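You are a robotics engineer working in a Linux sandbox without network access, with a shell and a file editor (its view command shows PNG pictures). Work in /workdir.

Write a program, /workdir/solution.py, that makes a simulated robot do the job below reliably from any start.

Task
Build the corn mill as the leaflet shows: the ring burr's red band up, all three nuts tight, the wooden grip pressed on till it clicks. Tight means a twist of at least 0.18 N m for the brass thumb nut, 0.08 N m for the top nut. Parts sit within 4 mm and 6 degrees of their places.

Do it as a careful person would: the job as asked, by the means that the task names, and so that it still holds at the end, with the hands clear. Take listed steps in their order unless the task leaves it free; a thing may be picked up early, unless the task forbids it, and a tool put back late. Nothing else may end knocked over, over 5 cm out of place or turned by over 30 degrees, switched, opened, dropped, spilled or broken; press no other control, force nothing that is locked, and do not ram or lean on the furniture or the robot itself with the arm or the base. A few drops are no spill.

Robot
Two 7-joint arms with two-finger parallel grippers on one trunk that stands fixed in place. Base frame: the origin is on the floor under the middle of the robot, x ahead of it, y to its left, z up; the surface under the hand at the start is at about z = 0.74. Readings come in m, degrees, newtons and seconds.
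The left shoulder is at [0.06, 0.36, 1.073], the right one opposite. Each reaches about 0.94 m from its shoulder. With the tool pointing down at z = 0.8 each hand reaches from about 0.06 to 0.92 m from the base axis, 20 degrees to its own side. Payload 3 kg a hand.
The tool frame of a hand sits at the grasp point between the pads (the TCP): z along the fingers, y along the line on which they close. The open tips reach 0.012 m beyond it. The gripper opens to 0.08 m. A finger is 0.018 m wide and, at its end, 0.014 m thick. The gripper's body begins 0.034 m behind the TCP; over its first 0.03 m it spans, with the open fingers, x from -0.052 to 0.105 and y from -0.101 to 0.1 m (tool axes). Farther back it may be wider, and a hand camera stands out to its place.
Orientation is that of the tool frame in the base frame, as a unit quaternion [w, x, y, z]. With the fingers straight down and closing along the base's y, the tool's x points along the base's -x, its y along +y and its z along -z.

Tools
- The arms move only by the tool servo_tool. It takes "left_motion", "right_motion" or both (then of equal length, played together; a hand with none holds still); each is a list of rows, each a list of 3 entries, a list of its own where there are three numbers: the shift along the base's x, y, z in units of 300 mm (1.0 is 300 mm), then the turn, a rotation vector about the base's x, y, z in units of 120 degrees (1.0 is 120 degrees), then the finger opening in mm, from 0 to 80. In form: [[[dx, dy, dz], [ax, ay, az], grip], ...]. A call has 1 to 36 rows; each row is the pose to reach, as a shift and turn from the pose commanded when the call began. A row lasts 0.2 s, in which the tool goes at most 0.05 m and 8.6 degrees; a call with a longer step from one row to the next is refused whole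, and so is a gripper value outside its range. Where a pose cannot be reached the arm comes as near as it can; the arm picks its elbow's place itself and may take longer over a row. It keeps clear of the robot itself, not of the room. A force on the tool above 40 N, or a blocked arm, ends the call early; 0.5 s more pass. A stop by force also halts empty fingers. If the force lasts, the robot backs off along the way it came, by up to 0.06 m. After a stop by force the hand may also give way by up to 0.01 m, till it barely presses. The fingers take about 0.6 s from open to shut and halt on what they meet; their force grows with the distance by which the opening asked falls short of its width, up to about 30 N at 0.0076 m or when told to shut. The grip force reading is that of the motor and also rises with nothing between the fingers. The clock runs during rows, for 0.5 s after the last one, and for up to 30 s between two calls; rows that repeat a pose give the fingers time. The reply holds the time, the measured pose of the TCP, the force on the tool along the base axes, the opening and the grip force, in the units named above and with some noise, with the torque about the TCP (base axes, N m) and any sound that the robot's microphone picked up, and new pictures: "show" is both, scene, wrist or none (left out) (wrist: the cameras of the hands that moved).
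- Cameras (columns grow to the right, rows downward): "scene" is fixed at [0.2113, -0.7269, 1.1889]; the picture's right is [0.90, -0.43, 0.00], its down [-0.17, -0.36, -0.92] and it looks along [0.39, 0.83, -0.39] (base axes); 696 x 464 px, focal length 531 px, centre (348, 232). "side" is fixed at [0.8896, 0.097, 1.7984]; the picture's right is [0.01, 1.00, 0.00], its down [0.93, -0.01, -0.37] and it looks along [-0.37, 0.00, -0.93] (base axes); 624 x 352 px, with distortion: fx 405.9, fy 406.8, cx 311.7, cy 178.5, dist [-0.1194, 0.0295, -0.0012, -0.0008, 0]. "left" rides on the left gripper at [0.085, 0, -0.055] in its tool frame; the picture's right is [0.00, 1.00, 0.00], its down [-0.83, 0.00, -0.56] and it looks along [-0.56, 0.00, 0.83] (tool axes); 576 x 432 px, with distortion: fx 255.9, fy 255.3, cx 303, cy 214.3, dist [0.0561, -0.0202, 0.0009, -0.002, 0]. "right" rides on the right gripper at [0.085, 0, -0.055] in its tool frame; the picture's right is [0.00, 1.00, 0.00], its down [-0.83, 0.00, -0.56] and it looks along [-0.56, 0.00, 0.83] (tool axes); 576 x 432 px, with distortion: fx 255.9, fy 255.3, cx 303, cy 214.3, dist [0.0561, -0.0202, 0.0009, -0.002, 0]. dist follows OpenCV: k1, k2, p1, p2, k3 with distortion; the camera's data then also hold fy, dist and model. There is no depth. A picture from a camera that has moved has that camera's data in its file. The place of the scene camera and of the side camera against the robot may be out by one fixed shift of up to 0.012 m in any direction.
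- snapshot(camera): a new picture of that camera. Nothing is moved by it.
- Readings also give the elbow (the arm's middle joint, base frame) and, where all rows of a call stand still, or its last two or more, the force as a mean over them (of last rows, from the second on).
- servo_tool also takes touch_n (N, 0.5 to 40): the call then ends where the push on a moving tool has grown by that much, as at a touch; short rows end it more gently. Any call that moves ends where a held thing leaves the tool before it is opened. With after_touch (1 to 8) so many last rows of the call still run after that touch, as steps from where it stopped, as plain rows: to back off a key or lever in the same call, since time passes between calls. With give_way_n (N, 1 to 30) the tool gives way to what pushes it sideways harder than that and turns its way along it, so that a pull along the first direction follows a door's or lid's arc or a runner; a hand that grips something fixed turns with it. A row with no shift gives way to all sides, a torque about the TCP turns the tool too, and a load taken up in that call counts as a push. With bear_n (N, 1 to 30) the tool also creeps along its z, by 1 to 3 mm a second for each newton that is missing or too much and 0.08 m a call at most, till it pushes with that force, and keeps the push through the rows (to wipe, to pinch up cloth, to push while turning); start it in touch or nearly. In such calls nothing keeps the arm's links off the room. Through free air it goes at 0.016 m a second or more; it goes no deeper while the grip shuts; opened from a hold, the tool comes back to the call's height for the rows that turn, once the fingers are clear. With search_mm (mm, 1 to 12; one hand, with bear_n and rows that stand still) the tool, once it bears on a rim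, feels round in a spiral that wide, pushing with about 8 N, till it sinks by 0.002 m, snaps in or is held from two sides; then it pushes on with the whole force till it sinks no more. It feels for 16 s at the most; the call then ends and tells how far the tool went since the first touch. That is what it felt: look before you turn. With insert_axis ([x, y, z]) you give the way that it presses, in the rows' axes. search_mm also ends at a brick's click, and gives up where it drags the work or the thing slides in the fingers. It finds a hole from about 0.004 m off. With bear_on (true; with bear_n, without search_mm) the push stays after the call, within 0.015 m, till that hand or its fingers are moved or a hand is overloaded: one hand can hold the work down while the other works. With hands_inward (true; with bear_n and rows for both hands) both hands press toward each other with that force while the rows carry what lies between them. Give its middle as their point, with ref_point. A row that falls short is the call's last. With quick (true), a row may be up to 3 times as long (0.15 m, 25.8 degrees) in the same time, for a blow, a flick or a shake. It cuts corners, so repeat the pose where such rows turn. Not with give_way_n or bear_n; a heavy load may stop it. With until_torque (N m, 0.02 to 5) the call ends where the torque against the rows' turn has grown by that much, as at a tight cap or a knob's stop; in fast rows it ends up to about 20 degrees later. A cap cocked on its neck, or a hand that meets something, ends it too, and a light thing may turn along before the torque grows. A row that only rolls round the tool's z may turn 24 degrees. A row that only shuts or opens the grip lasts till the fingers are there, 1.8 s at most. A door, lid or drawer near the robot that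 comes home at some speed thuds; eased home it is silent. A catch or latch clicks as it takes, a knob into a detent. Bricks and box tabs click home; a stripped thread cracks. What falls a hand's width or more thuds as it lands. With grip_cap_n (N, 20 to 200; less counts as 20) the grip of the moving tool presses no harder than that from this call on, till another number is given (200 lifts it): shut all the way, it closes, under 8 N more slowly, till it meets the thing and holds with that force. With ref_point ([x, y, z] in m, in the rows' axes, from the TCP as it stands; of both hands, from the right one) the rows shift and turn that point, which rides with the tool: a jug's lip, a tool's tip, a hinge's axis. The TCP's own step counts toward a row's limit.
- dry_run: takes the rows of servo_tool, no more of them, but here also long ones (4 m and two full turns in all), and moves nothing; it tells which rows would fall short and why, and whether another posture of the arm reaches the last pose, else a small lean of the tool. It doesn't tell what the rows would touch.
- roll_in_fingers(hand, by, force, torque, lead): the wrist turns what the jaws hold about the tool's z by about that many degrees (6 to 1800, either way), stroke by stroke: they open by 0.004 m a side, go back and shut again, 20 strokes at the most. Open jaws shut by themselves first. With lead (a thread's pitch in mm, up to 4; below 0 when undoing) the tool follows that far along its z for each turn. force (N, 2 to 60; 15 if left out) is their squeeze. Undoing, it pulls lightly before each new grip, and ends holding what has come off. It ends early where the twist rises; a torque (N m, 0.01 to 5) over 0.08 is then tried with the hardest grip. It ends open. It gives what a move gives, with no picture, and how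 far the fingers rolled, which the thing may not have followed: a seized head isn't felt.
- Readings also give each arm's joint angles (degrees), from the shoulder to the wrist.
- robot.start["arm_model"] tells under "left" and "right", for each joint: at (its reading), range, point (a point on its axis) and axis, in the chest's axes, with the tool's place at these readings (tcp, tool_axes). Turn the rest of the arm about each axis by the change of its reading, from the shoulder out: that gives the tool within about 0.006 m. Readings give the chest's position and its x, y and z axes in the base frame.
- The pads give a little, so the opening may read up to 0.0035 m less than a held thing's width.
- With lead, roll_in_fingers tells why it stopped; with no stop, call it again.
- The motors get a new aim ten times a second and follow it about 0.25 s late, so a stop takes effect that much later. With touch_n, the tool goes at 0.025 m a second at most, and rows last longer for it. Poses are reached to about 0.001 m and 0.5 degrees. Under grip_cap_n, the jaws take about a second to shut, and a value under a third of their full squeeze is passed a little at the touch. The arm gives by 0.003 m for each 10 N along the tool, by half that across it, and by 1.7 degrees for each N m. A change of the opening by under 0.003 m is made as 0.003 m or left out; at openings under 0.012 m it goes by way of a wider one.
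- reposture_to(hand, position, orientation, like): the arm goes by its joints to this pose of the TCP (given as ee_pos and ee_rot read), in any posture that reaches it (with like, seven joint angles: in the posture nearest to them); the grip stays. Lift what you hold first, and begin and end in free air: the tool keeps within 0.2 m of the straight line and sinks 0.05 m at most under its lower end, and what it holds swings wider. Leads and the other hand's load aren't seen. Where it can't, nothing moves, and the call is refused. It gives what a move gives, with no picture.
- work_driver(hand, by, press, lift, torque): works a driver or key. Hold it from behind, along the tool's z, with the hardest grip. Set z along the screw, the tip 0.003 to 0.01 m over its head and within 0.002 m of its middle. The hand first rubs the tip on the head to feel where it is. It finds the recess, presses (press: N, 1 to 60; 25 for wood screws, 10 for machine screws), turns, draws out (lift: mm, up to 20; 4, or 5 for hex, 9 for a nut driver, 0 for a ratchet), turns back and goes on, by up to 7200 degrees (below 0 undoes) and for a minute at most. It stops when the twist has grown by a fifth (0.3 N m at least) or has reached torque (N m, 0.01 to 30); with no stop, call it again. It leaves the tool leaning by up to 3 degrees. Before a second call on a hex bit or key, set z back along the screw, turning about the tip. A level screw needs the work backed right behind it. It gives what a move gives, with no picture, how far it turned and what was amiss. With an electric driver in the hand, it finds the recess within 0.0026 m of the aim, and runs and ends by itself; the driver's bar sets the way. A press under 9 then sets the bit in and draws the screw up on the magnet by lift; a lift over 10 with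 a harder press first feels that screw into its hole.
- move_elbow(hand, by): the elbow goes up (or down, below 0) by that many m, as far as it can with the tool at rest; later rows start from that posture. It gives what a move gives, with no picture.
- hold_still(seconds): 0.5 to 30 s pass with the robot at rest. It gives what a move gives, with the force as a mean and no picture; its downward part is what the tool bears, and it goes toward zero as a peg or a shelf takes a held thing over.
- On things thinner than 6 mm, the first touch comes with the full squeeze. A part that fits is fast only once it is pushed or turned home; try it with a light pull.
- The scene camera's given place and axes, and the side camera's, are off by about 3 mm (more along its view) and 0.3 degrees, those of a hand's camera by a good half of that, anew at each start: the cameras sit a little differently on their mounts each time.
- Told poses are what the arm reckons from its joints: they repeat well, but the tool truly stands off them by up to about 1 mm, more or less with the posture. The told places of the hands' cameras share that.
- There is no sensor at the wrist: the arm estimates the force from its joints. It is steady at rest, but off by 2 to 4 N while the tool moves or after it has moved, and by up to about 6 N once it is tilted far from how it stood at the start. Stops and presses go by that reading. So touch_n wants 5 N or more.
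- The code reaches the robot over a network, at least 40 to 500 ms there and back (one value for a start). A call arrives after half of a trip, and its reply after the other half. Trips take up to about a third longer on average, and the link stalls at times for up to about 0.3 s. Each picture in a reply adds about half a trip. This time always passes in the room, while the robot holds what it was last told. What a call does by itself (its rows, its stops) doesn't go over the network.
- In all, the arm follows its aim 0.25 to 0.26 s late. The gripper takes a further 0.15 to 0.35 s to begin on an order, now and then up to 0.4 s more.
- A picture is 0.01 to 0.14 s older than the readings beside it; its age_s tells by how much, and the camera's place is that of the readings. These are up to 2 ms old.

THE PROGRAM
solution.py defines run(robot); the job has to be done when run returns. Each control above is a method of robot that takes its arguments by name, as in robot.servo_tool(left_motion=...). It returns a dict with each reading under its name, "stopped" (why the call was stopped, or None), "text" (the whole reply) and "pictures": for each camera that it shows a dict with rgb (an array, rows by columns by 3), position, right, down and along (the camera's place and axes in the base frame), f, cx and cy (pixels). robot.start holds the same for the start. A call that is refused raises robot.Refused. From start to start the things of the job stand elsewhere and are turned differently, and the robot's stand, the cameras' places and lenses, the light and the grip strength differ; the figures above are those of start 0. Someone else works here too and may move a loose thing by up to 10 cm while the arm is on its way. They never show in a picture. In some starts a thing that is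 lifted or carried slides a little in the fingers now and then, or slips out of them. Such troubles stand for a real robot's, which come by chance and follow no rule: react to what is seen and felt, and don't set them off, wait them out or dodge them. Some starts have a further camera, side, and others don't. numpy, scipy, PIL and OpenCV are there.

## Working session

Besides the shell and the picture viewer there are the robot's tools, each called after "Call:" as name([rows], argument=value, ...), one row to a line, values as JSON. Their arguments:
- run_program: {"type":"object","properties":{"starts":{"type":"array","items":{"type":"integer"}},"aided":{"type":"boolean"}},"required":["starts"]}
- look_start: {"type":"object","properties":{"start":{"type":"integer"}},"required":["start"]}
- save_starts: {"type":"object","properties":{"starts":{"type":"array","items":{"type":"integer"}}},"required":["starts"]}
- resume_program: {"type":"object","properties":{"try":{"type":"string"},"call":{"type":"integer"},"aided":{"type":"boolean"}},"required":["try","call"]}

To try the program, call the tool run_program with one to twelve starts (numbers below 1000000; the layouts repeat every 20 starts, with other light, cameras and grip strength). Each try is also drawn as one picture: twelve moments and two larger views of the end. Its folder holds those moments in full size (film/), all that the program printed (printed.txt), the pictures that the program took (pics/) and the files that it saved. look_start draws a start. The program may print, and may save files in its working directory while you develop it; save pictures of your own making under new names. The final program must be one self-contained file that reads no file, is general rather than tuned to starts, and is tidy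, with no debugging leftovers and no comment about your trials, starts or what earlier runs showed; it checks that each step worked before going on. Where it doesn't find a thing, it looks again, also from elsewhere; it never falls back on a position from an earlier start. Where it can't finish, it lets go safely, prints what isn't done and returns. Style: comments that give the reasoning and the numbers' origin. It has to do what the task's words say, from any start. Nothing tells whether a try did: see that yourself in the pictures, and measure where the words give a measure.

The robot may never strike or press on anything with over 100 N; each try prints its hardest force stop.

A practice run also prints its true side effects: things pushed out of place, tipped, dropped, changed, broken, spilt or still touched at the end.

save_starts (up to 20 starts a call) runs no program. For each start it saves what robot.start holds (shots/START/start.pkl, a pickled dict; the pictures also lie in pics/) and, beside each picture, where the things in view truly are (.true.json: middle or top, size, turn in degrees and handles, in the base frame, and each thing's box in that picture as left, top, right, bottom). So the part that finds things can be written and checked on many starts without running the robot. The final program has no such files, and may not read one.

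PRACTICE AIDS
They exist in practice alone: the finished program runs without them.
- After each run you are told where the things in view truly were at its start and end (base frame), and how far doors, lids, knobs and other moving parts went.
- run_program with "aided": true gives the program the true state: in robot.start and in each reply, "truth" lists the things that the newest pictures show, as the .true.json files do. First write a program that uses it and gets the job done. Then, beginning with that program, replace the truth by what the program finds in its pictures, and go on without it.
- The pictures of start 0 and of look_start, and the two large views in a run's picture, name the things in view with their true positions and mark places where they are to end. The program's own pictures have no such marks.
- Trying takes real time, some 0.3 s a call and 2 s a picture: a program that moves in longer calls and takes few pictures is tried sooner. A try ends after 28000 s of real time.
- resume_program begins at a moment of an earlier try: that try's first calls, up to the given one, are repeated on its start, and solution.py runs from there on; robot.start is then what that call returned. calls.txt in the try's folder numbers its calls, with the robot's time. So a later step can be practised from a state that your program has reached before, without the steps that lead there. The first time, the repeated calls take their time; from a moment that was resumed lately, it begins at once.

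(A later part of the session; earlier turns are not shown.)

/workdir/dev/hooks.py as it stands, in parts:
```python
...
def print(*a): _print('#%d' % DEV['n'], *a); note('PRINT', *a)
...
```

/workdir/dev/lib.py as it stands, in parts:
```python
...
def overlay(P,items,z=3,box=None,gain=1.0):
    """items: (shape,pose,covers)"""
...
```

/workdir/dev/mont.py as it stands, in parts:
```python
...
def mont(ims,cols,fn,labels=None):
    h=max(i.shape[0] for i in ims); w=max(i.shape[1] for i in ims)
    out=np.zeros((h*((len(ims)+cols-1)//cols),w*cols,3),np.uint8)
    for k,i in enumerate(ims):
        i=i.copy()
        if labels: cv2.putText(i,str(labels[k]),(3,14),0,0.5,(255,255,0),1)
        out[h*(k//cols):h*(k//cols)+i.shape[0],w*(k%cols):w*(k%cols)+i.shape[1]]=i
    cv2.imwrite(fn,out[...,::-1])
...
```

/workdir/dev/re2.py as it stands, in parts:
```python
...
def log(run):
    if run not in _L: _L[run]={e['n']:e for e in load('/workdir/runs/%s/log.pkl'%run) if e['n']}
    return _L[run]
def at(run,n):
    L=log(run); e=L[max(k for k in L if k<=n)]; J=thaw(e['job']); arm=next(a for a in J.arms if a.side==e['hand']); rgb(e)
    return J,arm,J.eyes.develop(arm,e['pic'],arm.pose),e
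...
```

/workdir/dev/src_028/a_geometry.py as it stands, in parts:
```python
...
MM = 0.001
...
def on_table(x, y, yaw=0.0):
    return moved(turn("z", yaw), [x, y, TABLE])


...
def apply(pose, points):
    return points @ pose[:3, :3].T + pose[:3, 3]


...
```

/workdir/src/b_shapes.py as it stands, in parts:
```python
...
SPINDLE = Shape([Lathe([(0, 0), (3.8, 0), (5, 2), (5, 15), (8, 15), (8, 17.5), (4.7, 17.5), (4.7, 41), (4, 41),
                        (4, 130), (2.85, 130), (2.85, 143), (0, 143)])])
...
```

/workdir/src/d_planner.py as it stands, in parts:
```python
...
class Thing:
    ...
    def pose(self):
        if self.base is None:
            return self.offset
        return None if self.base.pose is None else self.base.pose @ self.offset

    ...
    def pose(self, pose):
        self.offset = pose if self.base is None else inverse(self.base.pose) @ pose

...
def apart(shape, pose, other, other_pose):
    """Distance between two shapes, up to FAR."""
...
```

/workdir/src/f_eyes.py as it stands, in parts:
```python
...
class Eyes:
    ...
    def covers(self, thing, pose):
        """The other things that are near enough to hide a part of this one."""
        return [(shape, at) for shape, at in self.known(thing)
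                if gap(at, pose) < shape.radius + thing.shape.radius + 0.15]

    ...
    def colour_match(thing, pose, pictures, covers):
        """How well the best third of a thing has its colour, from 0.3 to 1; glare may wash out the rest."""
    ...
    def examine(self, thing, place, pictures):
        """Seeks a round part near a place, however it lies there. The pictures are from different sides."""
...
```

Call:
resume_program(try="030_start351", call=69, aided=true)

```text
start 351: the program ran to its end; ended at 530 s after 204 calls; force stops 0; side effects: none; picture: runs/031_start351/film.png
truly, at the start (base frame, m): mill body middle [0.491, -0.052, 0.82], turned -103.0 degrees; meal drawer middle [0.273, 0.079, 0.758], turned 140.0 degrees; spindle middle [0.448, 0.144, 0.818], turned -109.0 degrees; cone burr middle [0.705, 0.122, 0.754], turned -143.0 degrees; ring burr middle [0.475, 0.254, 0.754], turned 152.0 degrees; copper hopper middle [0.359, 0.285, 0.765], turned -108.0 degrees; bridge middle [0.491, -0.332, 0.746], turned -53.0 degrees; spacer middle [0.379, -0.198, 0.75], turned 70.0 degrees; crank middle [0.272, -0.136, 0.751], turned -5.0 degrees; brass thumb nut middle [0.302, -0.199, 0.747], turned -6.0 degrees; brass thumb nut middle [0.309, -0.382, 0.747], turned -84.0 degrees; top nut middle [0.391, -0.311, 0.75], turned -176.0 degrees; wooden grip middle [0.305, -0.439, 0.756], turned 155.0 degrees; mill leaflet middle [0.753, -0.156, 0.873], turned -87.0 degrees; peg block middle [0.448, 0.144, 0.75], turned -109.0 degrees
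truly, at the end (base frame, m): mill body middle [0.491, -0.052, 0.82], turned -103.0 degrees; meal drawer middle [0.489, -0.051, 0.772], turned -103.0 degrees; spindle middle [0.513, -0.058, 0.862], turned -40.0 degrees; cone burr middle [0.705, 0.122, 0.754], turned -143.0 degrees; ring burr middle [0.475, 0.254, 0.754], turned 152.0 degrees; copper hopper middle [0.359, 0.285, 0.765], turned -108.0 degrees; bridge middle [0.491, -0.332, 0.746], turned -53.0 degrees; spacer middle [0.379, -0.198, 0.75], turned 70.0 degrees; crank middle [0.272, -0.136, 0.751], turned -5.0 degrees; brass thumb nut middle [0.302, -0.199, 0.747], turned -6.0 degrees; brass thumb nut middle [0.309, -0.382, 0.747], turned -84.0 degrees; top nut middle [0.391, -0.311, 0.75], turned -176.0 degrees; wooden grip middle [0.305, -0.439, 0.756], turned 155.0 degrees; mustard powder tin middle [0.338, 0.87, 0.749], turned -90.0 degrees
#271 The mill is built.
```

```bash
cd /workdir; grep -n "PLAN\|PRINT\|examine\|STEP" runs/031_start351/notes.txt | cut -c1-220; echo "030_start352 77 4" > dev/resume.txt
```

```text
1:==== STEP 4 fit the spindle at call 69 cpu 1
32:      examine [527.4 101.3 748.0] spindle LOST [-114.0  -46.3   -0.1] yaw -104.4 lean 0.0 ERR[ 28.5 -59.8   8.0]!! dyaw -6.5 truetilt 92 trueyaw 69.0 fell True ['0.18/352', '0.12/460', '0.19/521', '0.32/399', '0.41/35
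51:      examine [597.6  82.2 748.0] spindle [-148.6  -57.1    7.9] yaw -8.1 lean 90.6 ERR[  0.9   0.5 -56.3]!! dyaw -0.2 truetilt 92 trueyaw 69.0 fell True ['0.11/425', '0.14/359', '0.15/416', '0.40/485', '0.38/492', '0
52:  PLAN spindle left hold 1 cost 3.7
100:      examine [575.9 117.0 748.0] spindle [-197.4  -45.9   12.5] yaw -31.7 lean 93.8 ERR[  0.3  -0.2 -55.7]!! dyaw 12.1 truetilt 92 trueyaw 63.0 fell True ['0.16/410', '0.09/532', '0.17/567', '0.10/489', '0.41/494', 
101:  PLAN spindle right hold 1 cost 8.3
157:      examine [591.6 196.0 748.0] spindle [-215.1  -26.8    9.0] yaw -60.9 lean 92.2 ERR[  2.2   1.4 -57.2]!! dyaw -13.0 truetilt 92 trueyaw 119.0 fell True ['0.17/487', '0.17/467', '0.18/464', '0.27/510', '0.42/482'
158:  PLAN spindle left hold 1 cost 5.5
185:  PLAN spindle right hold 0 cost 1.3
216:PRINT The mill is built.
```

Call:
resume_program(try="030_start352", call=77, aided=true)

```text
start 352: the program ran to its end; ended at 293 s after 55 calls; force stops 0; side effects: none; picture: runs/032_start352/film.png
truly, at the start (base frame, m): mill body middle [0.501, -0.036, 0.82], turned -91.0 degrees; meal drawer middle [0.391, 0.174, 0.758], turned 159.0 degrees; spindle middle [0.582, 0.152, 0.818], turned -71.0 degrees; cone burr middle [0.666, -0.131, 0.754], turned -53.0 degrees; ring burr middle [0.634, 0.296, 0.754], turned 62.0 degrees; copper hopper middle [0.411, 0.373, 0.765], turned 141.0 degrees; bridge middle [0.588, -0.421, 0.746], turned -159.0 degrees; spacer middle [0.565, 0.087, 0.75], turned -96.0 degrees; crank middle [0.666, -0.281, 0.751], turned -92.0 degrees; brass thumb nut middle [0.373, 0.069, 0.747], turned -74.0 degrees; brass thumb nut middle [0.356, -0.284, 0.747], turned -163.0 degrees; top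 nut middle [0.385, -0.237, 0.75], turned 87.0 degrees; wooden grip middle [0.676, -0.193, 0.756], turned 69.0 degrees; peg block middle [0.582, 0.152, 0.75], turned -71.0 degrees
truly, at the end (base frame, m): mill body middle [0.501, -0.036, 0.82], turned -91.0 degrees; meal drawer middle [0.498, -0.037, 0.772], turned -91.0 degrees; spindle middle [0.556, 0.104, 0.746], turned 131.0 degrees; cone burr middle [0.666, -0.131, 0.754], turned -53.0 degrees; ring burr middle [0.634, 0.296, 0.754], turned 62.0 degrees; copper hopper middle [0.411, 0.373, 0.765], turned 141.0 degrees; bridge middle [0.588, -0.421, 0.746], turned -159.0 degrees; spacer middle [0.562, 0.06, 0.75], turned -39.0 degrees; crank middle [0.666, -0.281, 0.751], turned -92.0 degrees; brass thumb nut middle [0.373, 0.069, 0.747], turned -74.0 degrees; brass thumb nut middle [0.356, -0.284, 0.747], turned -163.0 degrees; top nut middle [0.385, -0.237, 0.75], turned 87.0 degrees; wooden grip middle [0.676, -0.193, 0.756], turned 69.0 degrees
#129 Trouble: no hand gets at the spindle.
#130 Trouble: no hand gets at the spindle.
#130 Trouble: no hand gets at the spindle.
#130 Trouble: no hand gets at the spindle.
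#130 Trouble: no hand gets at the spindle.
#130 Trouble: no hand gets at the spindle.
#130 Trouble: no hand gets at the spindle.
#130 Trouble: no hand gets at the spindle.
#130 Stopped, as no hand gets at the spindle. Not done: fit the spindle, fit the cone burr, fit the ring burr, fit the hopper, fit the bridge, put a thumb nut on, tighten that thumb nut, put a thumb nut on, tighten that thumb nut, fit the spacer, fit the crank, put the top nut on, tighten the top nut, point the crank along the bridge, put the grip on, press the grip home.
```

```bash
cd /workdir; grep -n "PLAN\|PRINT\|examine\|STEP\|confirm\|search" runs/032_start352/notes.txt | cut -c1-220; cat dev/rk.py
```

```text
1:==== STEP 4 fit the spindle at call 77 cpu 1
6:      confirm peg block [-193.3   56.7   -0.4] yaw 110.5 lean 0.0 ERR[-0.6  0.3  0.0] dyaw -0.0 sup 0.85/99 (0.4s)
12:      search spindle LOST [-95.5  45.1  -0.4] yaw -15.6 lean 0.0 ERR[44.9 14.1  6.0]!! dyaw 2.8 truetilt 92 trueyaw 131.0
13:      search took 0s
35:      examine [521.9  95.6 748.0] spindle LOST [-95.5  45.1  -0.4] yaw -15.6 lean 0.0 ERR[44.9 14.1  6.0]!! dyaw 2.8 truetilt 92 trueyaw 131.0 fell True ['0.25/424', '0.24/393', '0.15/444', '0.25/438', '0.40/356', '0.
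51:      examine [673.9  45.7 748.0] spindle [ -0.3 226.3   6.9] yaw 109.6 lean 87.5 ERR[ 69.0 201.4 -55.1]!! dyaw 8.0 truetilt 92 trueyaw 131.0 fell True ['0.13/330', '0.18/362', '0.11/269', '0.17/548', '0.19/448', '0.3
52:PRINT Trouble: no hand gets at the spindle.
54:PRINT Trouble: no hand gets at the spindle.
55:PRINT Trouble: no hand gets at the spindle.
56:PRINT Trouble: no hand gets at the spindle.
57:PRINT Trouble: no hand gets at the spindle.
58:PRINT Trouble: no hand gets at the spindle.
59:PRINT Trouble: no hand gets at the spindle.
60:PRINT Trouble: no hand gets at the spindle.
61:PRINT Stopped, as no hand gets at the spindle. Not done: fit the spindle, fit the cone burr, fit the ring burr, fit the hopper, fit the bridge, put a thumb nut on, tighten that thumb nut, put a thumb nut on, tighten t
from re2 import *
def fresh(J):
    N=Job.__new__(Job); J.last_sides=np.zeros((2,3))
for run,far,close in (('030_start351',79,(87,92,100)),('030_start352',87,(93,98,103))):
    J,arm,P0,e=at(run,far); pics=[at(run,n)[2] for n in close]
    sp=J.eyes.spots(J.spindle,[P0]); J.eyes.examine(J.spindle,sp[0],pics+[P0]); part=J.spindle
    t=[t for t in e['truth'] if t['name']=='spindle'][0]
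    B=inverse(J.mill.pose)
    print(run,part.lost,'err',(apply(part.pose,SPINDLE.middle)-t['centre'])/MM,'lean',lean_of(part.pose),'foot',apply(B,part.pose[:3,3])/MM,'tip',apply(B@part.pose,UP*.143)/MM,'block',apply(B,J.block.pose[:3,3])/MM)
    t0=time.process_time(); lift=J.plan_lift(part,()); print(' lift',lift and (lift.cost,lift.hold.tool[:3,3]/MM),'%.0fs'%(time.process_time()-t0))
    for toll in (0.9,0.3):
        t0=time.process_time(); plan=J.plan_slide(part,J.free_spots(part,(),toll))
        print(' rake',plan and (plan.cost,[apply(B,w[:3,3])/MM for w in plan.pick.way[-2:]],lean_of(plan.pick.way[-1]),[b.name for b in plan.pick.blockers]),'%.0fs'%(time.process_time()-t0))
```

View /workdir/runs/032_start352/film.png

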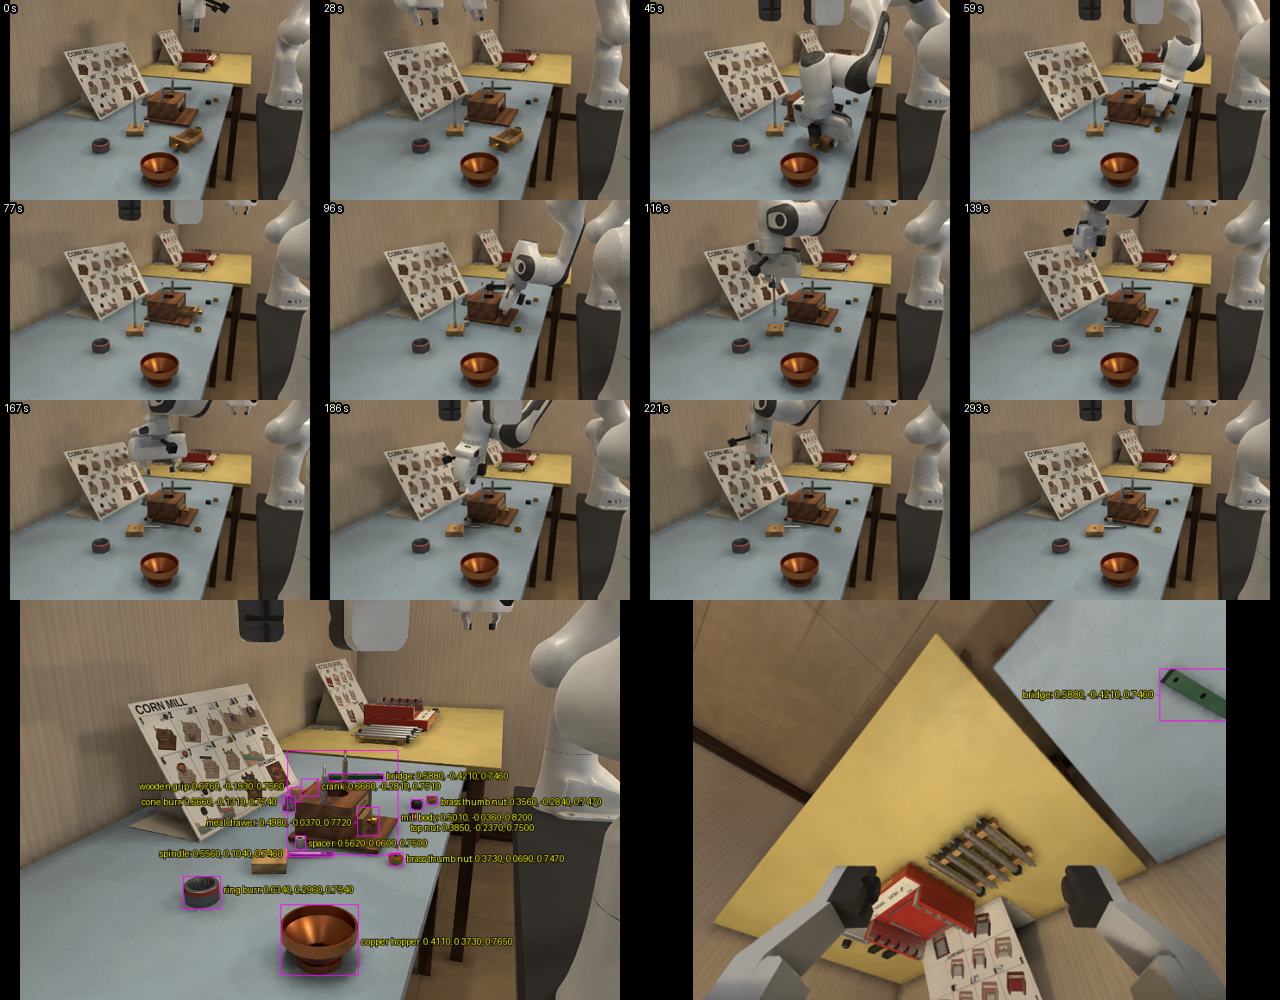

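```bash
cd /workdir/dev; grep -n "snap" ../runs/032_start352/notes.txt | cut -c1-150; cat > t22.py <<'EOF'
from re2 import *
run='032_start352'; ims=[]
ns=sorted(log(run)); print(ns)
import sys
far=ns[1]
for close,spot in ((ns[2:5],np.array([.5219,.0956,.748])),(ns[5:8],np.array([.6739,.0457,.748]))):
    J,arm,P0,e=at(run,far); pics=[at(run,n)[2] for n in close]+[P0]; part=J.spindle
    M=[]; m0=J.eyes.merit
    def merit(t,f,p): v=m0(t,f,p); M.append((v,f)); return v
    J.eyes.merit=merit
    J.eyes.examine(part,spot,pics)
    t=[t for t in e['truth'] if t['name']=='spindle'][0]
    v,f=M[-1]; cov=J.eyes.covers(part,on_table(*spot[:2]))
    print('lost',part.lost,'merit',v,'sup',f.support,f.points,'colour',J.eyes.colour_match(part,f.pose,pics,cov),'err',(apply(f.pose,SPINDLE.middle)-t['centre'])/MM,'axis',f.pose[:3,2], 'apart', [(x.name,round(apart(SPINDLE,f.pose,x.shape,x.pose)/MM)) for x in J.things if x is not part and apart(SPINDLE,f.pose,x.shape,x.pose)<.02])
    print([ (round(v,2),round(f.support,2)) for v,f in M[10:22]])
    ims+=[overlay(P,[(SPINDLE,f.pose,cov)],z=400) for P in pics]
mont(ims,4)
EOF
python t22.py
```

```text
5:#82 t131 snap stack>fetch>find>seek_in_stand>view>look l p[-218.9   56.9  236.2] yaw 1 lean 10 F[ 1.3 -1.1  1.8] w79.9  ['taken']
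11:#87 t140 snap stack>fetch>find>view>look l p[-95.3 119.9 259.4] yaw -90 lean 10 F[-1.1 -1.6  1.3] w79.9  ['taken']
20:#95 t156 snap stack>fetch>find>seek_fallen>view>look r p[-72.2 -61.8 148.2] yaw 135 lean 10 F[-0.2 -0.0  1.7] w79.5  ['taken']
27:#103 t171 snap stack>fetch>find>seek_fallen>view>look l p[-153.6  -25.1  168.8] yaw 45 lean 10 F[-1.7 -0.7  1.6] w79.9  ['taken']
34:#111 t188 snap stack>fetch>find>seek_fallen>view>look r p[-132.3   27.6  168.7] yaw -90 lean 10 F[-0.4 -0.2  1.7] w79.5  ['taken']
39:#116 t201 snap stack>fetch>find>seek_fallen>view>look r p[  0.5 149.8 148.9] yaw -180 lean 10 F[ 0.0 -0.7  2.0] w79.5  ['taken']
46:#124 t217 snap stack>fetch>find>seek_fallen>view>look l p[-105.5  128.2  168.2] yaw 46 lean 10 F[-0.9 -1.4  2.3] w79.9  ['taken']
50:#129 t226 snap stack>fetch>find>seek_fallen>view>look l p[-104.7  171.0  168.5] yaw -45 lean 10 F[-1.2 -1.6  2.0] w79.9  ['taken']
[82, 87, 95, 103, 111, 116, 124, 129]
lost True merit 0.2960665065830595 sup 0.24644063829830135 421 colour 0.8807718200364615 err [  1.9  -55.45  65.1 ] axis [-0.1  -0.24  0.96] apart [('mill body', 1), ('post', 18), ('spacer', 9)]
[(0.28, 0.23), (0.28, 0.24), (0.11, 0.15), (np.float64(-0.03), 0.25), (np.float64(-0.25), 0.4), (np.float64(0.04), 0.37), (0.21, 0.23), (np.float64(-0.65), 0.12), (0.22, 0.21), (0.2, 0.22), (0.3, 0.25), (np.float64(0.17), 0.21)]
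lost True merit 0.2649804692069139 sup 0.3052053848322606 199 colour 0.9228509030245127 err [200.86 -70.1    4.58] axis [ 0.1   0.99 -0.1 ] apart [('leaflet', -1)]
[(0.1, 0.14), (np.float64(-0.17), 0.17), (np.float64(-0.46), 0.12), (0.13, 0.17), (0.17, 0.22), (0.26, 0.31), (np.float64(-0.13), 0.15), (0.06, 0.1), (0.15, 0.19), (0.07, 0.09), (np.float64(-0.2), 0.16), (0.09, 0.15)]Traceback (most recent call last):
  File "/workdir/dev/t22.py", line 17, in <module>
    mont(ims,4)
    ~~~~^^^^^^^
TypeError: mont() missing 1 required positional argument: 'fn'
```

View /workdir/v/a.png

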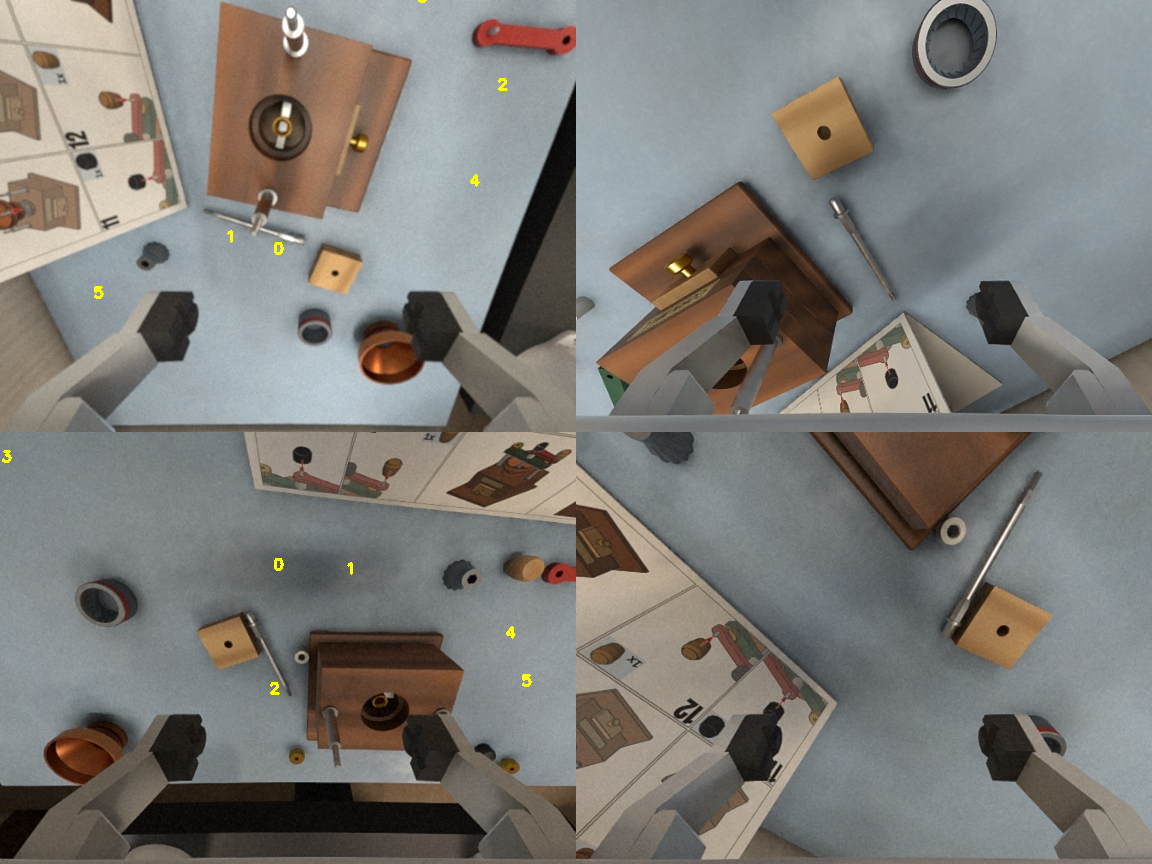

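```bash
cd /workdir/dev; sed -i 's#mont(ims,4)#mont(ims,4,"/workdir/v/a.png")#' t22.py; cat mont.py; sed -i 's#^    ims+=.*#    f=max(M[10:20],key=lambda m:m[1].support)[1]; print(SPINDLE.height(f.pose),f.pose[:3,2],apply(f.pose,SPINDLE.middle)-t["centre"]); ims+=[overlay(P,[(SPINDLE,f.pose,cov)],z=400,box=(288,216,150)) for P in pics]#' t22.py; python t22.py | cut -c1-200; sed -n 35p ../runs/032_start352/notes.txt; sed -n 51p ../runs/032_start352/notes.txt; grep -n "def shake" -A22 ../src/e_fit.py
```

```text
import pickle,sys,cv2,numpy as np
def mont(ims,cols,fn,labels=None):
    h=max(i.shape[0] for i in ims); w=max(i.shape[1] for i in ims)
    out=np.zeros((h*((len(ims)+cols-1)//cols),w*cols,3),np.uint8)
    for k,i in enumerate(ims):
        i=i.copy()
        if labels: cv2.putText(i,str(labels[k]),(3,14),0,0.5,(255,255,0),1)
        out[h*(k//cols):h*(k//cols)+i.shape[0],w*(k%cols):w*(k%cols)+i.shape[1]]=i
    cv2.imwrite(fn,out[...,::-1])
def crop(rgb,cx,cy,r,z,rot=False,gain=1):
    M=np.array([[z,0,-z*(cx-r)+ (z-1)/2],[0,z,-z*(cy-r)+(z-1)/2]],float)
    o=cv2.warpAffine(rgb,M,(int(2*r*z),int(2*r*z)),flags=cv2.INTER_CUBIC)
    o=np.clip(o*float(gain),0,255).astype(np.uint8)
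    return cv2.rotate(o,cv2.ROTATE_180) if rot else o
[82, 87, 95, 103, 111, 116, 124, 129]
lost True merit 0.2960665065830595 sup 0.24644063829830135 421 colour 0.8807718200364615 err [  1.9  -55.45  65.1 ] axis [-0.1  -0.24  0.96] apart [('mill body', 1), ('post', 18), ('spacer', 9)]
[(0.28, 0.23), (0.28, 0.24), (0.11, 0.15), (np.float64(-0.03), 0.25), (np.float64(-0.25), 0.4), (np.float64(0.04), 0.37), (0.21, 0.23), (np.float64(-0.65), 0.12), (0.22, 0.21), (0.2, 0.22), (0.3, 0.25
-0.022321912518873055 [-0.92 -0.37  0.13] [ 0.    0.   -0.01]
lost True merit 0.2649804692069139 sup 0.3052053848322606 199 colour 0.9228509030245127 err [200.86 -70.1    4.58] axis [ 0.1   0.99 -0.1 ] apart [('leaflet', -1)]
[(0.1, 0.14), (np.float64(-0.17), 0.17), (np.float64(-0.46), 0.12), (0.13, 0.17), (0.17, 0.22), (0.26, 0.31), (np.float64(-0.13), 0.15), (0.06, 0.1), (0.15, 0.19), (0.07, 0.09), (np.float64(-0.2), 0.1
0.0004344277705684574 [ 0.1   0.99 -0.1 ] [ 0.2  -0.07  0.  ]
      examine [521.9  95.6 748.0] spindle LOST [-95.5  45.1  -0.4] yaw -15.6 lean 0.0 ERR[44.9 14.1  6.0]!! dyaw 2.8 truetilt 92 trueyaw 131.0 fell True ['0.25/424', '0.24/393', '0.15/444', '0.25/438', '0.40/356', '0.37/410', '0.23/467', '0.12/324', '0.24/225', '0.22/168', '0.41/81', '0.39/81', '0.11/73', '0.19/68', '0.09/61', '0.29/62', '0.14/83', '0.18/90', '0.28/104', '0.21/65', '0.22/427', '0.19/461', '0.41/81', '0.39/81', '0.11/73', '0.19/68', '0.09/61', '0.29/62', '0.14/83', '0.18/90', '0.28/104', '0.21/65', '0.37/79', '0.23/103', '0.41/81'] (6s)
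      examine [673.9  45.7 748.0] spindle [ -0.3 226.3   6.9] yaw 109.6 lean 87.5 ERR[ 69.0 201.4 -55.1]!! dyaw 8.0 truetilt 92 trueyaw 131.0 fell True ['0.13/330', '0.18/362', '0.11/269', '0.17/548', '0.19/448', '0.30/200', '0.14/461', '0.11/522', '0.19/509', '0.09/557', '0.19/85', '0.16/91', '0.05/86', '0.10/72', '0.12/86', '0.11/76', '0.13/66', '0.13/92', '0.29/119', '0.18/72', '0.46/224', '0.37/510', '0.19/85', '0.16/91', '0.05/86', '0.10/72', '0.12/86', '0.11/76', '0.13/66', '0.13/92', '0.29/119', '0.18/72', '0.18/74', '0.11/71', '0.18/74'] (6s)
247:def shake(shape, pose, pictures, step, covers=()):
248-    """Tries a shape in a shrinking cloud of poses, shifted and turned every way, then fits the best one."""
249-    cloud = np.random.default_rng(0).normal(size=(2500, 6)) * np.repeat([1, np.degrees(1.5 * MM / shape.radius)], 3)
250-    for size in (2 * step, step, step / 2):
251-        frame = moved(np.eye(4), apply(pose, shape.middle))
252-        scores = meets(outlines_of(shape, pose, pictures, covers, 5), pose, frame[:3, 3], size * cloud, size / 3)
253-        pose = nudged(pose, size * cloud[scores.argmax()], frame)
254-    return fit(shape, pose, pictures, (4, 4, 4, 8, 8, 8), covers, moved(np.eye(4), apply(pose, shape.middle)))
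```

View /workdir/v/a.png

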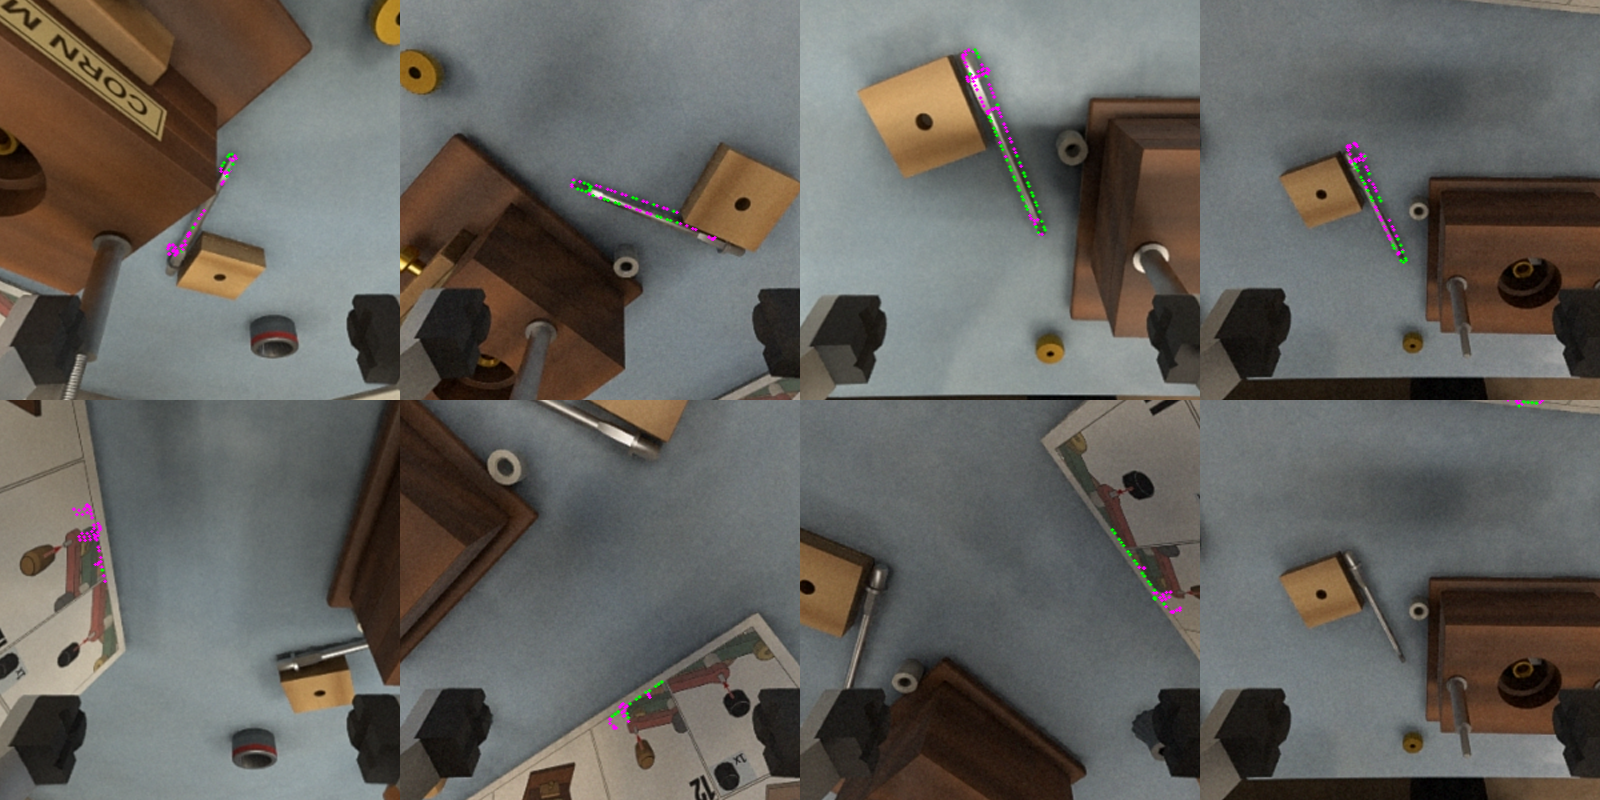

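```bash
cd /workdir/dev; cat t_exam.py; cat sp3.py; sed -n 1,60p ../src/e_fit.py
```

```text
from drops import *
import sys
ims=[];lab=[]
new=Job.__new__(Job)
for c in cases():
    if len(c['views'])<3 or c['name'] in('crank','drawer','bridge') or (c['truth']['tilt']<10 and c['name'] not in sys.argv[1:]): continue
    J,arm,P0,e=at(c['run'],c['views'][0]); pics=[at(c['run'],n)[2] for n in c['views'][1:]]
    cen=np.array(c['truth']['centre'])
    for t in J.things: t.fell=False
    thing=min((t for t in J.things if t.name==c['name']),key=lambda t:np.linalg.norm(t.pose[:3,3]-cen))
    if thing.tint is None: thing.tint=(0.03,-0.04)
    thing.fell=thing.lost=True
    t0=time.process_time()
    sp=J.eyes.spots(thing,[P0]); d=[round(np.linalg.norm((s-cen)[:2])/MM) for s in sp]
    place=sp[int(np.argmin(d))]
    J.eyes.examine(thing,place,pics+[P0]); pose=thing.pose
    print(c['run'][-3:],c['name'],'tilt',c['truth']['tilt'],'spots',d[:5],'LOST' if thing.lost else '','fell',thing.fell,'err',((apply(pose,thing.shape.middle)-cen)/MM).round(1),'h %.1f lean %.0f'%(thing.shape.height(pose)/MM,lean_of(pose)),'%.0fs'%(time.process_time()-t0),flush=True)
    if thing.fell and not thing.lost:
        thing.waists={'spindle':[(7.8, 0, z) for z in (75, 95, 55)],'ring burr':[(53.5, 0, 18), (53.5, 0, 10)],'hopper':[(3.6, 47.2, 53), (3.6, -47.2, 53), (63, 0, 2)],'grip':[(26.8,0,25)]}[thing.name]
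        t0=time.process_time(); H=turning_holds(thing)
        for h in H[:3]:
            tool=pose@h.tool; L=next(landings(thing,inverse(h.tool)))
            print('     hold cost %.1f w %.0f at'%(h.cost,h.width),(h.tool[:3,3]/MM).round(0),'tilt %.0f'%np.degrees(np.arcsin(tool[2,0])),'-> tilt %.0f lean %.0f fall %.0f'%(np.degrees(np.arcsin((L@h.tool)[2,0])),lean_of(L),thing.shape.height(L)/MM),len(H),'%.1fs'%(time.process_time()-t0))
from sp0 import *
def spots(self, thing, pictures, mode):
    found = []
    for picture in pictures:
        on_top = ((picture.ground[..., :2] > self.table[0]) & (picture.ground[..., :2] < self.table[1])).all(2)
        mask = cv2.erode(np.uint8(on_top), np.ones((7, 7))) * ~picture.painted(self.known() + picture.covers)
        size = thing.shape.radius / (picture.eye[2] - TABLE) * picture.lens[0, 0]
        E=picture.ridges.max(0) / 255
        if mode>=1: E=np.clip(E*2-0.6,0,1)
        colour, edges = (cv2.GaussianBlur(cv2.resize(image * mask, None, fx=0.25, fy=0.25, interpolation=cv2.INTER_AREA), (0, 0), 0.4 * size / 4)
                         for image in (likeness(picture.tints, thing.tint), E))
        weight = (colour + (0.1 if mode<2 else 0.5)) * np.sqrt(edges * size)
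        peaks = np.argwhere((weight == ndimage.maximum_filter(weight, size / 4 + 2)) & (weight > 0.15))
        if len(peaks):
            places = picture.on_plane(peaks[:, ::-1] * 4 + 1.5, TABLE + 0.008)
            found += zip(weight[tuple(peaks.T)], places)
    return sorted(found, key=lambda spot: -spot[0])
from drops import cases
C=[(c['run'],c['far'],'spindle',c['truth']) for c in spindle_cases()]
for run,n in (('030_start351',79),('030_start352',87),('030_start353',84)):
    L=log(run); n=min(k for k,e in L.items() if k>=n-3 and e['where'].endswith('find>view>look')); C.append((run,n,'spindle',[t for t in L[n]['truth'] if t['name']=='spindle'][0]))
C+=[(c['run'],c['views'][0],c['name'],c['truth']) for c in cases() if len(c['views'])>=3 and c['name'] not in('spindle','crank','drawer','bridge')]
for run,n,name,t in C:
    J,arm,P,e=at(run,n); cen=np.array(t['centre'])
    thing=min((x for x in J.things if x.name==name),key=lambda x:np.linalg.norm(x.pose[:3,3]-cen)); thing.lost=True
    if name=='spindle': thing.tint=(0.03,-0.04); thing.base=None; thing.offset=np.eye(4)
    out=[]
    for mode in (0,1,2):
        S=spots(J.eyes,thing,[P],mode); d=[np.linalg.norm((p-cen)[:2])/MM for w,p in S]
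        ok=[i for i,x in enumerate(d) if x<thing.shape.radius/MM*0.9]
        out.append('%s/%d %s'%((ok[0],len(S),'d%.0f w%.2f/%.2f'%(d[ok[0]],S[ok[0]][0],max([0]+[w for i,(w,p) in enumerate(S) if i not in ok]))) if ok else ('-',len(S),'')))
    print(run[-3:],name,t['tilt'],' | '.join(out))


# ---------------------------------------------------------------- pictures, and shapes fitted to their edges

class Picture:
    """A camera's picture. `covers` lists (shape, pose) of what may stand between the camera and a thing."""

    def __init__(self, shot, pose, covers=()):
        self.rgb = shot["rgb"].astype(np.float32)
        self.pose, self.eye, self.covers = pose, pose[:3, 3], list(covers)
        # The told centre counts from the frame's corner, the arrays from the middle of the first pixel.
        self.lens = np.array([[shot["f"], 0, shot["cx"] - 0.5], [0, shot.get("fy", shot["f"]), shot["cy"] - 0.5],
                              [0, 0, 1]])
        self.distortion = np.array(shot.get("dist", np.zeros(5)), float)
        self.size = np.array(self.rgb.shape[1::-1])
        self.spread = {}

    def project(self, points):
        local = (points - self.eye) @ self.pose[:3, :3]
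        depth = np.maximum(local[..., 2], 1e-3)
        x, y = local[..., 0] / depth, local[..., 1] / depth
        k1, k2, p1, p2, k3 = self.distortion
        r2 = np.minimum(x * x + y * y, 3)  # far outside the picture the lens model would fold back
        scale = 1 + r2 * (k1 + r2 * (k2 + r2 * k3))
        bent = np.stack([x * scale + 2 * p1 * x * y + p2 * (r2 + 2 * x * x),
                         y * scale + 2 * p2 * x * y + p1 * (r2 + 2 * y * y)], -1)
        return bent * np.diag(self.lens)[:2] + self.lens[:2, 2]

    def on_plane(self, pixels, height):
        """Where the pixels' rays meet a level plane."""
        flat = cv2.undistortPoints(np.array(pixels, float).reshape(-1, 1, 2), self.lens, self.distortion)[:, 0]
        rays = np.c_[flat, np.ones(len(flat))] @ self.pose[:3, :3].T
        return self.eye + rays * (height - self.eye[2]) / np.minimum(rays[:, 2:], -1e-3)

    def pixel_size(self, point):
        return np.linalg.norm(point - self.eye) / self.lens[0, 0]

    def shows(self, points, covers=()):
        """Which points lie in the frame with nothing in front of them."""
        pixels = self.project(points)
        seen = ((pixels > 4) & (pixels < self.size - 5)).all(1) & ((points - self.eye) @ self.pose[:3, 2] > 0.02)
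        for shape, pose in [*self.covers, *covers]:
            back = inverse(pose)
            seen[seen] = ~shape.hides(apply(back, points[seen]), apply(back, self.eye), 1 * MM)
        return seen

    @staticmethod
    def sample(image, pixels):
        flat = pixels.reshape(-1, pixels.shape[-2], 2).astype(np.float32)
        found = cv2.remap(image, flat, None, cv2.INTER_LINEAR, borderMode=cv2.BORDER_REPLICATE)
        return found.reshape(pixels.shape[:-1] + image.shape[2:])

    def painted(self, placed):
        """The pixels that some (shape, pose) cover, each of their solids taken as convex."""
        mask = np.zeros(self.rgb.shape[:2], np.uint8)
        for shape, pose in placed:
            for points in shape.hulls:
                points = apply(pose, points)
                points = points[(points - self.eye) @ self.pose[:3, 2] > 0.01]
                if len(points):
```

```bash
cd /workdir/dev; sed -n 60,254p ../src/e_fit.py; cat sp0.py; cat drops.py
```

```text
                if len(points):
                    cv2.fillConvexPoly(mask, cv2.convexHull(np.rint(self.project(points)).astype(np.int32)), 1)
        return cv2.dilate(mask, np.ones((5, 5), np.uint8)) > 0

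    @cached_property
    def ground(self):
        """For each pixel the point of the table's plane behind it."""
        pixels = np.indices(self.size).T
        return self.on_plane(pixels, TABLE).reshape(self.rgb.shape)

    @cached_property
    def tints(self):
        """log(red / green) and log(blue / green) of each pixel: its colour without its brightness."""
        logs = np.log(cv2.GaussianBlur(self.rgb, (0, 0), 1) + 8)
        return logs[..., ::2] - logs[..., 1:2]

    @cached_property
    def slopes(self):
        """The change of colour per pixel, to the right and downward, as a share of the brightness thereabouts."""
        smooth = cv2.GaussianBlur(self.rgb, (0, 0), 0.6)
        level = cv2.GaussianBlur(self.rgb.mean(2), (0, 0), 5)[..., None] + 40
        return [cv2.Scharr(smooth, -1, *way, scale=1 / 32) / level for way in ((1, 0), (0, 1))]

    def contrast(self, pixels, normals):
        """How strongly an edge with that normal shows at the pixels; an edge that runs otherwise counts for nothing."""
        right, down = (self.sample(slope, pixels) for slope in self.slopes)
        across = np.linalg.norm(right * normals[..., :1] + down * normals[..., 1:], axis=-1)
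        along = np.linalg.norm(right * normals[..., 1:] - down * normals[..., :1], axis=-1)
        return across, across > 2 * along

    @cached_property
    def ridges(self):
        """The sharp edges, thinned to lines, with strengths up to 255, sorted into eight maps by their direction."""
        right, down = self.slopes
        angle = 0.5 * np.arctan2(2 * (right * down).sum(2), (right * right - down * down).sum(2))
        size = np.sqrt((right * right + down * down).sum(2))
        grid, normal = np.indices(size.shape)[::-1].transpose(1, 2, 0), np.stack([np.cos(angle), np.sin(angle)], -1)
        crest = size >= np.maximum(self.sample(size, grid + normal), self.sample(size, grid - normal))
        strength = np.where(crest, clarity(size), 0)
        off = np.abs(wrap(np.degrees(angle) - 22.5 * np.arange(8)[:, None, None], 180))
        return (255 * strength * np.clip((33 - off) / 15, 0, 1)).astype(np.uint8)

    def nearness(self, radius):
        """`ridges`, spread so that an edge still counts half at `radius` pixels from it."""
        if radius not in self.spread:
            kernel = cv2.getStructuringElement(cv2.MORPH_ELLIPSE, (2 * radius + 1,) * 2)
            maps = [cv2.GaussianBlur(cv2.dilate(ridge, kernel), (0, 0), 0.6 * radius) for ridge in self.ridges]
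            self.spread[radius] = np.array(maps)
        return self.spread[radius]


def clarity(contrast):
    """0 for the slopes of grain and soft shadows, toward 1 for the edges of things."""
    return contrast ** 2 / (contrast ** 2 + 0.04 ** 2)


class Outline:
    """The edges of a shape that a picture should show while the shape is near the given pose."""

    def __init__(self, picture, shape, pose, covers=(), spacing=3.0):
        self.picture = picture
        step = 0.7 * spacing * picture.pixel_size(apply(pose, shape.middle))
        eye = apply(inverse(pose), picture.eye)
        edges = shape.edges(eye, step)
        # Edges that point away from the camera are thinned out, so that each pixel of an edge counts alike.
        ends = picture.project(apply(pose, np.stack([edges[:, :3], edges[:, :3] + step * edges[:, 3:]])))
        lengths = np.minimum(np.linalg.norm(ends[1] - ends[0], axis=1) / spacing, 1)
        edges = edges[np.diff(np.floor(np.cumsum(lengths)), prepend=0) > 0]
        edges = edges[picture.shows(apply(pose, edges[:, :3]), covers)]
        self.edges = edges[~shape.hides(edges[:, :3], eye, -0.1 * MM)]

    def __len__(self):
        return len(self.edges)

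    def draw(self, pose):
        """The edges' pixels and normals in the picture."""
        pixels = self.picture.project(apply(pose, self.edges[:, :3]))
        ahead = self.picture.project(apply(pose, self.edges[:, :3] + 0.1 * MM * self.edges[:, 3:]))
        return pixels, unit(ahead - pixels)[:, ::-1] * [1, -1]

    def find(self, pose, reach):
        """For each point the offset (pixels) along its normal to the likeliest edge, and how clear that edge is."""
        pixels, normals = self.draw(pose)
        steps = np.arange(-reach - 0.5, reach + 0.6, 0.5)
        across, straight = self.picture.contrast(pixels[:, None] + steps[:, None] * normals[:, None], normals[:, None])
        before, here, after = across[:, :-2], across[:, 1:-1], across[:, 2:]
        clear = clarity(here) * ((here >= before) & (here > after) & straight[:, 1:-1])
        best = np.arange(len(pixels)), (clear * np.exp(-(steps[1:-1] / reach) ** 2)).argmax(1)
        bend = np.minimum(before[best] - 2 * here[best] + after[best], -1e-9)
        return steps[1:-1][best[1]] + np.clip(0.25 * (before[best] - after[best]) / bend, -0.25, 0.25), clear[best]


def outlines_of(shape, pose, pictures, covers, spacing=3.0):
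    return [outline for outline in (Outline(picture, shape, pose, covers, spacing) for picture in pictures) if outline]


def nudged(pose, change, frame):
    """The pose, shifted (mm) and turned (degrees) by six numbers along and about the axes of a frame."""
    step = shift(*change[:3])
    step[:3, :3] = Rotation.from_rotvec(change[3:], degrees=True).as_matrix()
    return frame @ step @ inverse(frame) @ pose


@dataclass
class Fit:
    pose: np.ndarray
    support: float  # the share of the expected edges that the pictures do show
    points: int  # how many edge points were expected


def support_of(found):
    return found.support


def evidence_of(found):
    """For fits that expect unlike numbers of edges. A quarter of the edges are met by chance."""
    return (found.support - 0.25) * found.points


def fit(shape, pose, pictures, spread, covers=(), frame=None, prior=None, reaches=(4, 3, 2, 1.5, 1.5)):
    """Moves a shape till its edges lie on those in the pictures.

    `spread` tells how far (mm, degrees) it may well be from `prior` along and about each axis of `frame`, 0 for not
    at all. Both are the first pose unless they are given.
    """
    prior = pose if prior is None else prior
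    frame = prior if frame is None else frame
    spread = np.array(spread, float)
    free = np.flatnonzero(spread)
    offset = inverse(frame) @ pose @ inverse(prior) @ frame
    change = np.r_[offset[:3, 3] / MM, Rotation.from_matrix(offset[:3, :3]).as_rotvec(degrees=True)]
    for count, reach in enumerate(reaches):
        if count % 3 == 0:
            outlines = outlines_of(shape, pose, pictures, covers)
            if not outlines:
                return Fit(pose, 0.0, 0)
        slopes = []
        for outline in outlines:
            pixels, normals = outline.draw(pose)
            tried = [outline.draw(nudged(prior, change + 0.05 * np.eye(6)[axis], frame))[0] for axis in free]
            slopes.append((((np.array(tried) - pixels) / 0.05) * normals).sum(2).T)
        slopes = np.vstack(slopes)
        offsets, clear = np.hstack([outline.find(pose, reach) for outline in outlines])
        step = np.zeros(len(free))
        for width in (reach, reach / 2, reach / 3):
            # Neighbouring points err alike, so each weighs as if it were good to 2 pixels only.
            weights = clear / (1 + ((offsets - slopes @ step) / width) ** 2) ** 2 / 2 ** 2
            step = np.linalg.solve((slopes.T * weights) @ slopes + np.diag(spread[free] ** -2),
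                                   (slopes.T * weights) @ offsets - change[free] / spread[free] ** 2)
        change[free] += step
        pose = nudged(prior, change, frame)
    return Fit(pose, float(np.mean(clear * np.exp(-((offsets - slopes @ step) / 1.2) ** 2))), len(clear))


def meets(outlines, pose, middle, changes, blur):
    """Rates many small shifts (mm) and turns (degrees) of a pose by the share of edges that come within `blur` mm
    of an edge in the pictures."""
    total = np.zeros(len(changes))
    for outline in outlines:
        picture, points = outline.picture, apply(pose, outline.edges[:, :3])
        maps = picture.nearness(max(1, round(blur * MM / picture.pixel_size(middle))))
        pixels, normals = outline.draw(pose)
        way = np.rint(np.arctan2(normals[:, 1], normals[:, 0]) / (np.pi / 8)).astype(int) % 8
        steps = [MM * axis for axis in np.eye(3)] + [np.radians(np.cross(axis, points - middle)) for axis in np.eye(3)]
        slopes = np.stack([picture.project(points + step) - pixels for step in steps[:changes.shape[1]]])
        places = pixels + (changes @ slopes.reshape(len(slopes), -1)).reshape(len(changes), -1, 2)
        places = np.clip(places + 0.5, 0, picture.size - 1).astype(int)
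        total += maps[way, places[..., 1], places[..., 0]].sum(1)
    return total / (10 + sum(map(len, outlines)))


def scan(shape, pose, pictures, reach, step, yaws=(0,), covers=(), axes=np.eye(3)[:2], pivot=None):
    """Tries a shape all over a grid (mm, along two axes) and at several yaws. Gives the pose that meets most edges."""
    pivot = apply(pose, shape.middle) if pivot is None else pivot
    steps = np.arange(-round(reach / step), round(reach / step) + 1) * step
    offsets = np.stack(np.meshgrid(steps, steps), -1).reshape(-1, 2) @ axes
    offsets = offsets[np.linalg.norm(offsets, axis=1) < reach + step / 2]
    scores, drawn_at = [], None
    for yaw in yaws:
        turned = spun(pose, yaw, pivot)
        if drawn_at is None or abs(yaw - drawn_at) > 20:
            outlines, drawn_at = outlines_of(shape, turned, pictures, covers, 5), yaw
        scores.append(meets(outlines, turned, apply(turned, shape.middle), offsets, 0.6 * step))
    yaw, offset = np.unravel_index(np.argmax(scores), np.shape(scores))
    return moved(spun(pose, yaws[yaw], pivot), offsets[offset] * MM)


def shake(shape, pose, pictures, step, covers=()):
    """Tries a shape in a shrinking cloud of poses, shifted and turned every way, then fits the best one."""
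    cloud = np.random.default_rng(0).normal(size=(2500, 6)) * np.repeat([1, np.degrees(1.5 * MM / shape.radius)], 3)
    for size in (2 * step, step, step / 2):
        frame = moved(np.eye(4), apply(pose, shape.middle))
        scores = meets(outlines_of(shape, pose, pictures, covers, 5), pose, frame[:3, 3], size * cloud, size / 3)
        pose = nudged(pose, size * cloud[scores.argmax()], frame)
    return fit(shape, pose, pictures, (4, 4, 4, 8, 8, 8), covers, moved(np.eye(4), apply(pose, shape.middle)))
from re2 import *
from drops import cases
def spindle_cases():
    out=[]
    for c in cases():
        if c['name']=='spindle' and len(c['views'])>=3 and c['truth']['tilt']>10:
            out.append(dict(run=c['run'],far=c['views'][0],close=c['views'][1:],truth=c['truth']))
    for run in ('026_start330','026_start331'):
        L=log(run); ns=[n for n,e in L.items() if 'seek_fallen' in e['where']]; n0=[n for n,e in L.items() if e['where'].endswith('find>view>look')][0]
        t=[t for t in L[ns[0]]['truth'] if t['name']=='spindle'][0]
        out.append(dict(run=run,far=n0,close=ns[:2],truth=t))
    return out
if __name__=='__main__':
    ims=[]
    for c in spindle_cases():
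        print(c['run'],c['far'],c['close'],{k:v for k,v in c['truth'].items() if k not in('name','box')})
        cen=np.array(c['truth']['centre'])
        for n in [c['far']]+c['close']:
            J,arm,P,e=at(c['run'],n); px=P.project(cen); r=0.09/P.pixel_size(cen)
            ims.append(crop(P.rgb.astype(np.uint8),px[0],px[1],r,330/(2*r)))
    mont(ims[:12],3,'/workdir/v/a.png'); mont(ims[12:],3,'/workdir/v/b.png')
from re2 import *
import re,ast
def cases(runs=('025_start320','025_start321','025_start322','025_start324','025_start325','025_start326')):
    out=[]
    for r in runs:
        L=log(r)
        for l in open('/workdir/runs/%s/notes.txt'%r):
            if l.startswith('DROP'):
                i=l.index('{'); cur=dict(run=r,name=l[5:i].strip(),truth=ast.literal_eval(l[i:]),views=[]); out.append(cur)
            if l.startswith('VIEWED'):
                n=int(l.split()[-1])
                if n in L: cur['views'].append(n)
    return out
if __name__=='__main__':
    ims=[];lab=[]
    for c in cases():
        if c['truth']['tilt']<10 or not c['views']: continue
        J,arm,P,e=at(c['run'],c['views'][min(1,len(c['views'])-1)])
        px=P.project(np.array(c['truth']['centre'])); r=max(c['truth']['size'])*0.75/P.pixel_size(np.array(c['truth']['centre']))+8
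        ims.append(crop(e['pic']['rgb'],*px,r,115/r,gain=1.2)); lab.append('%s %s %d'%(c['run'][-3:],c['name'][:6],c['truth']['tilt']))
    mont(ims,6,'/workdir/v/a.png',lab)
```

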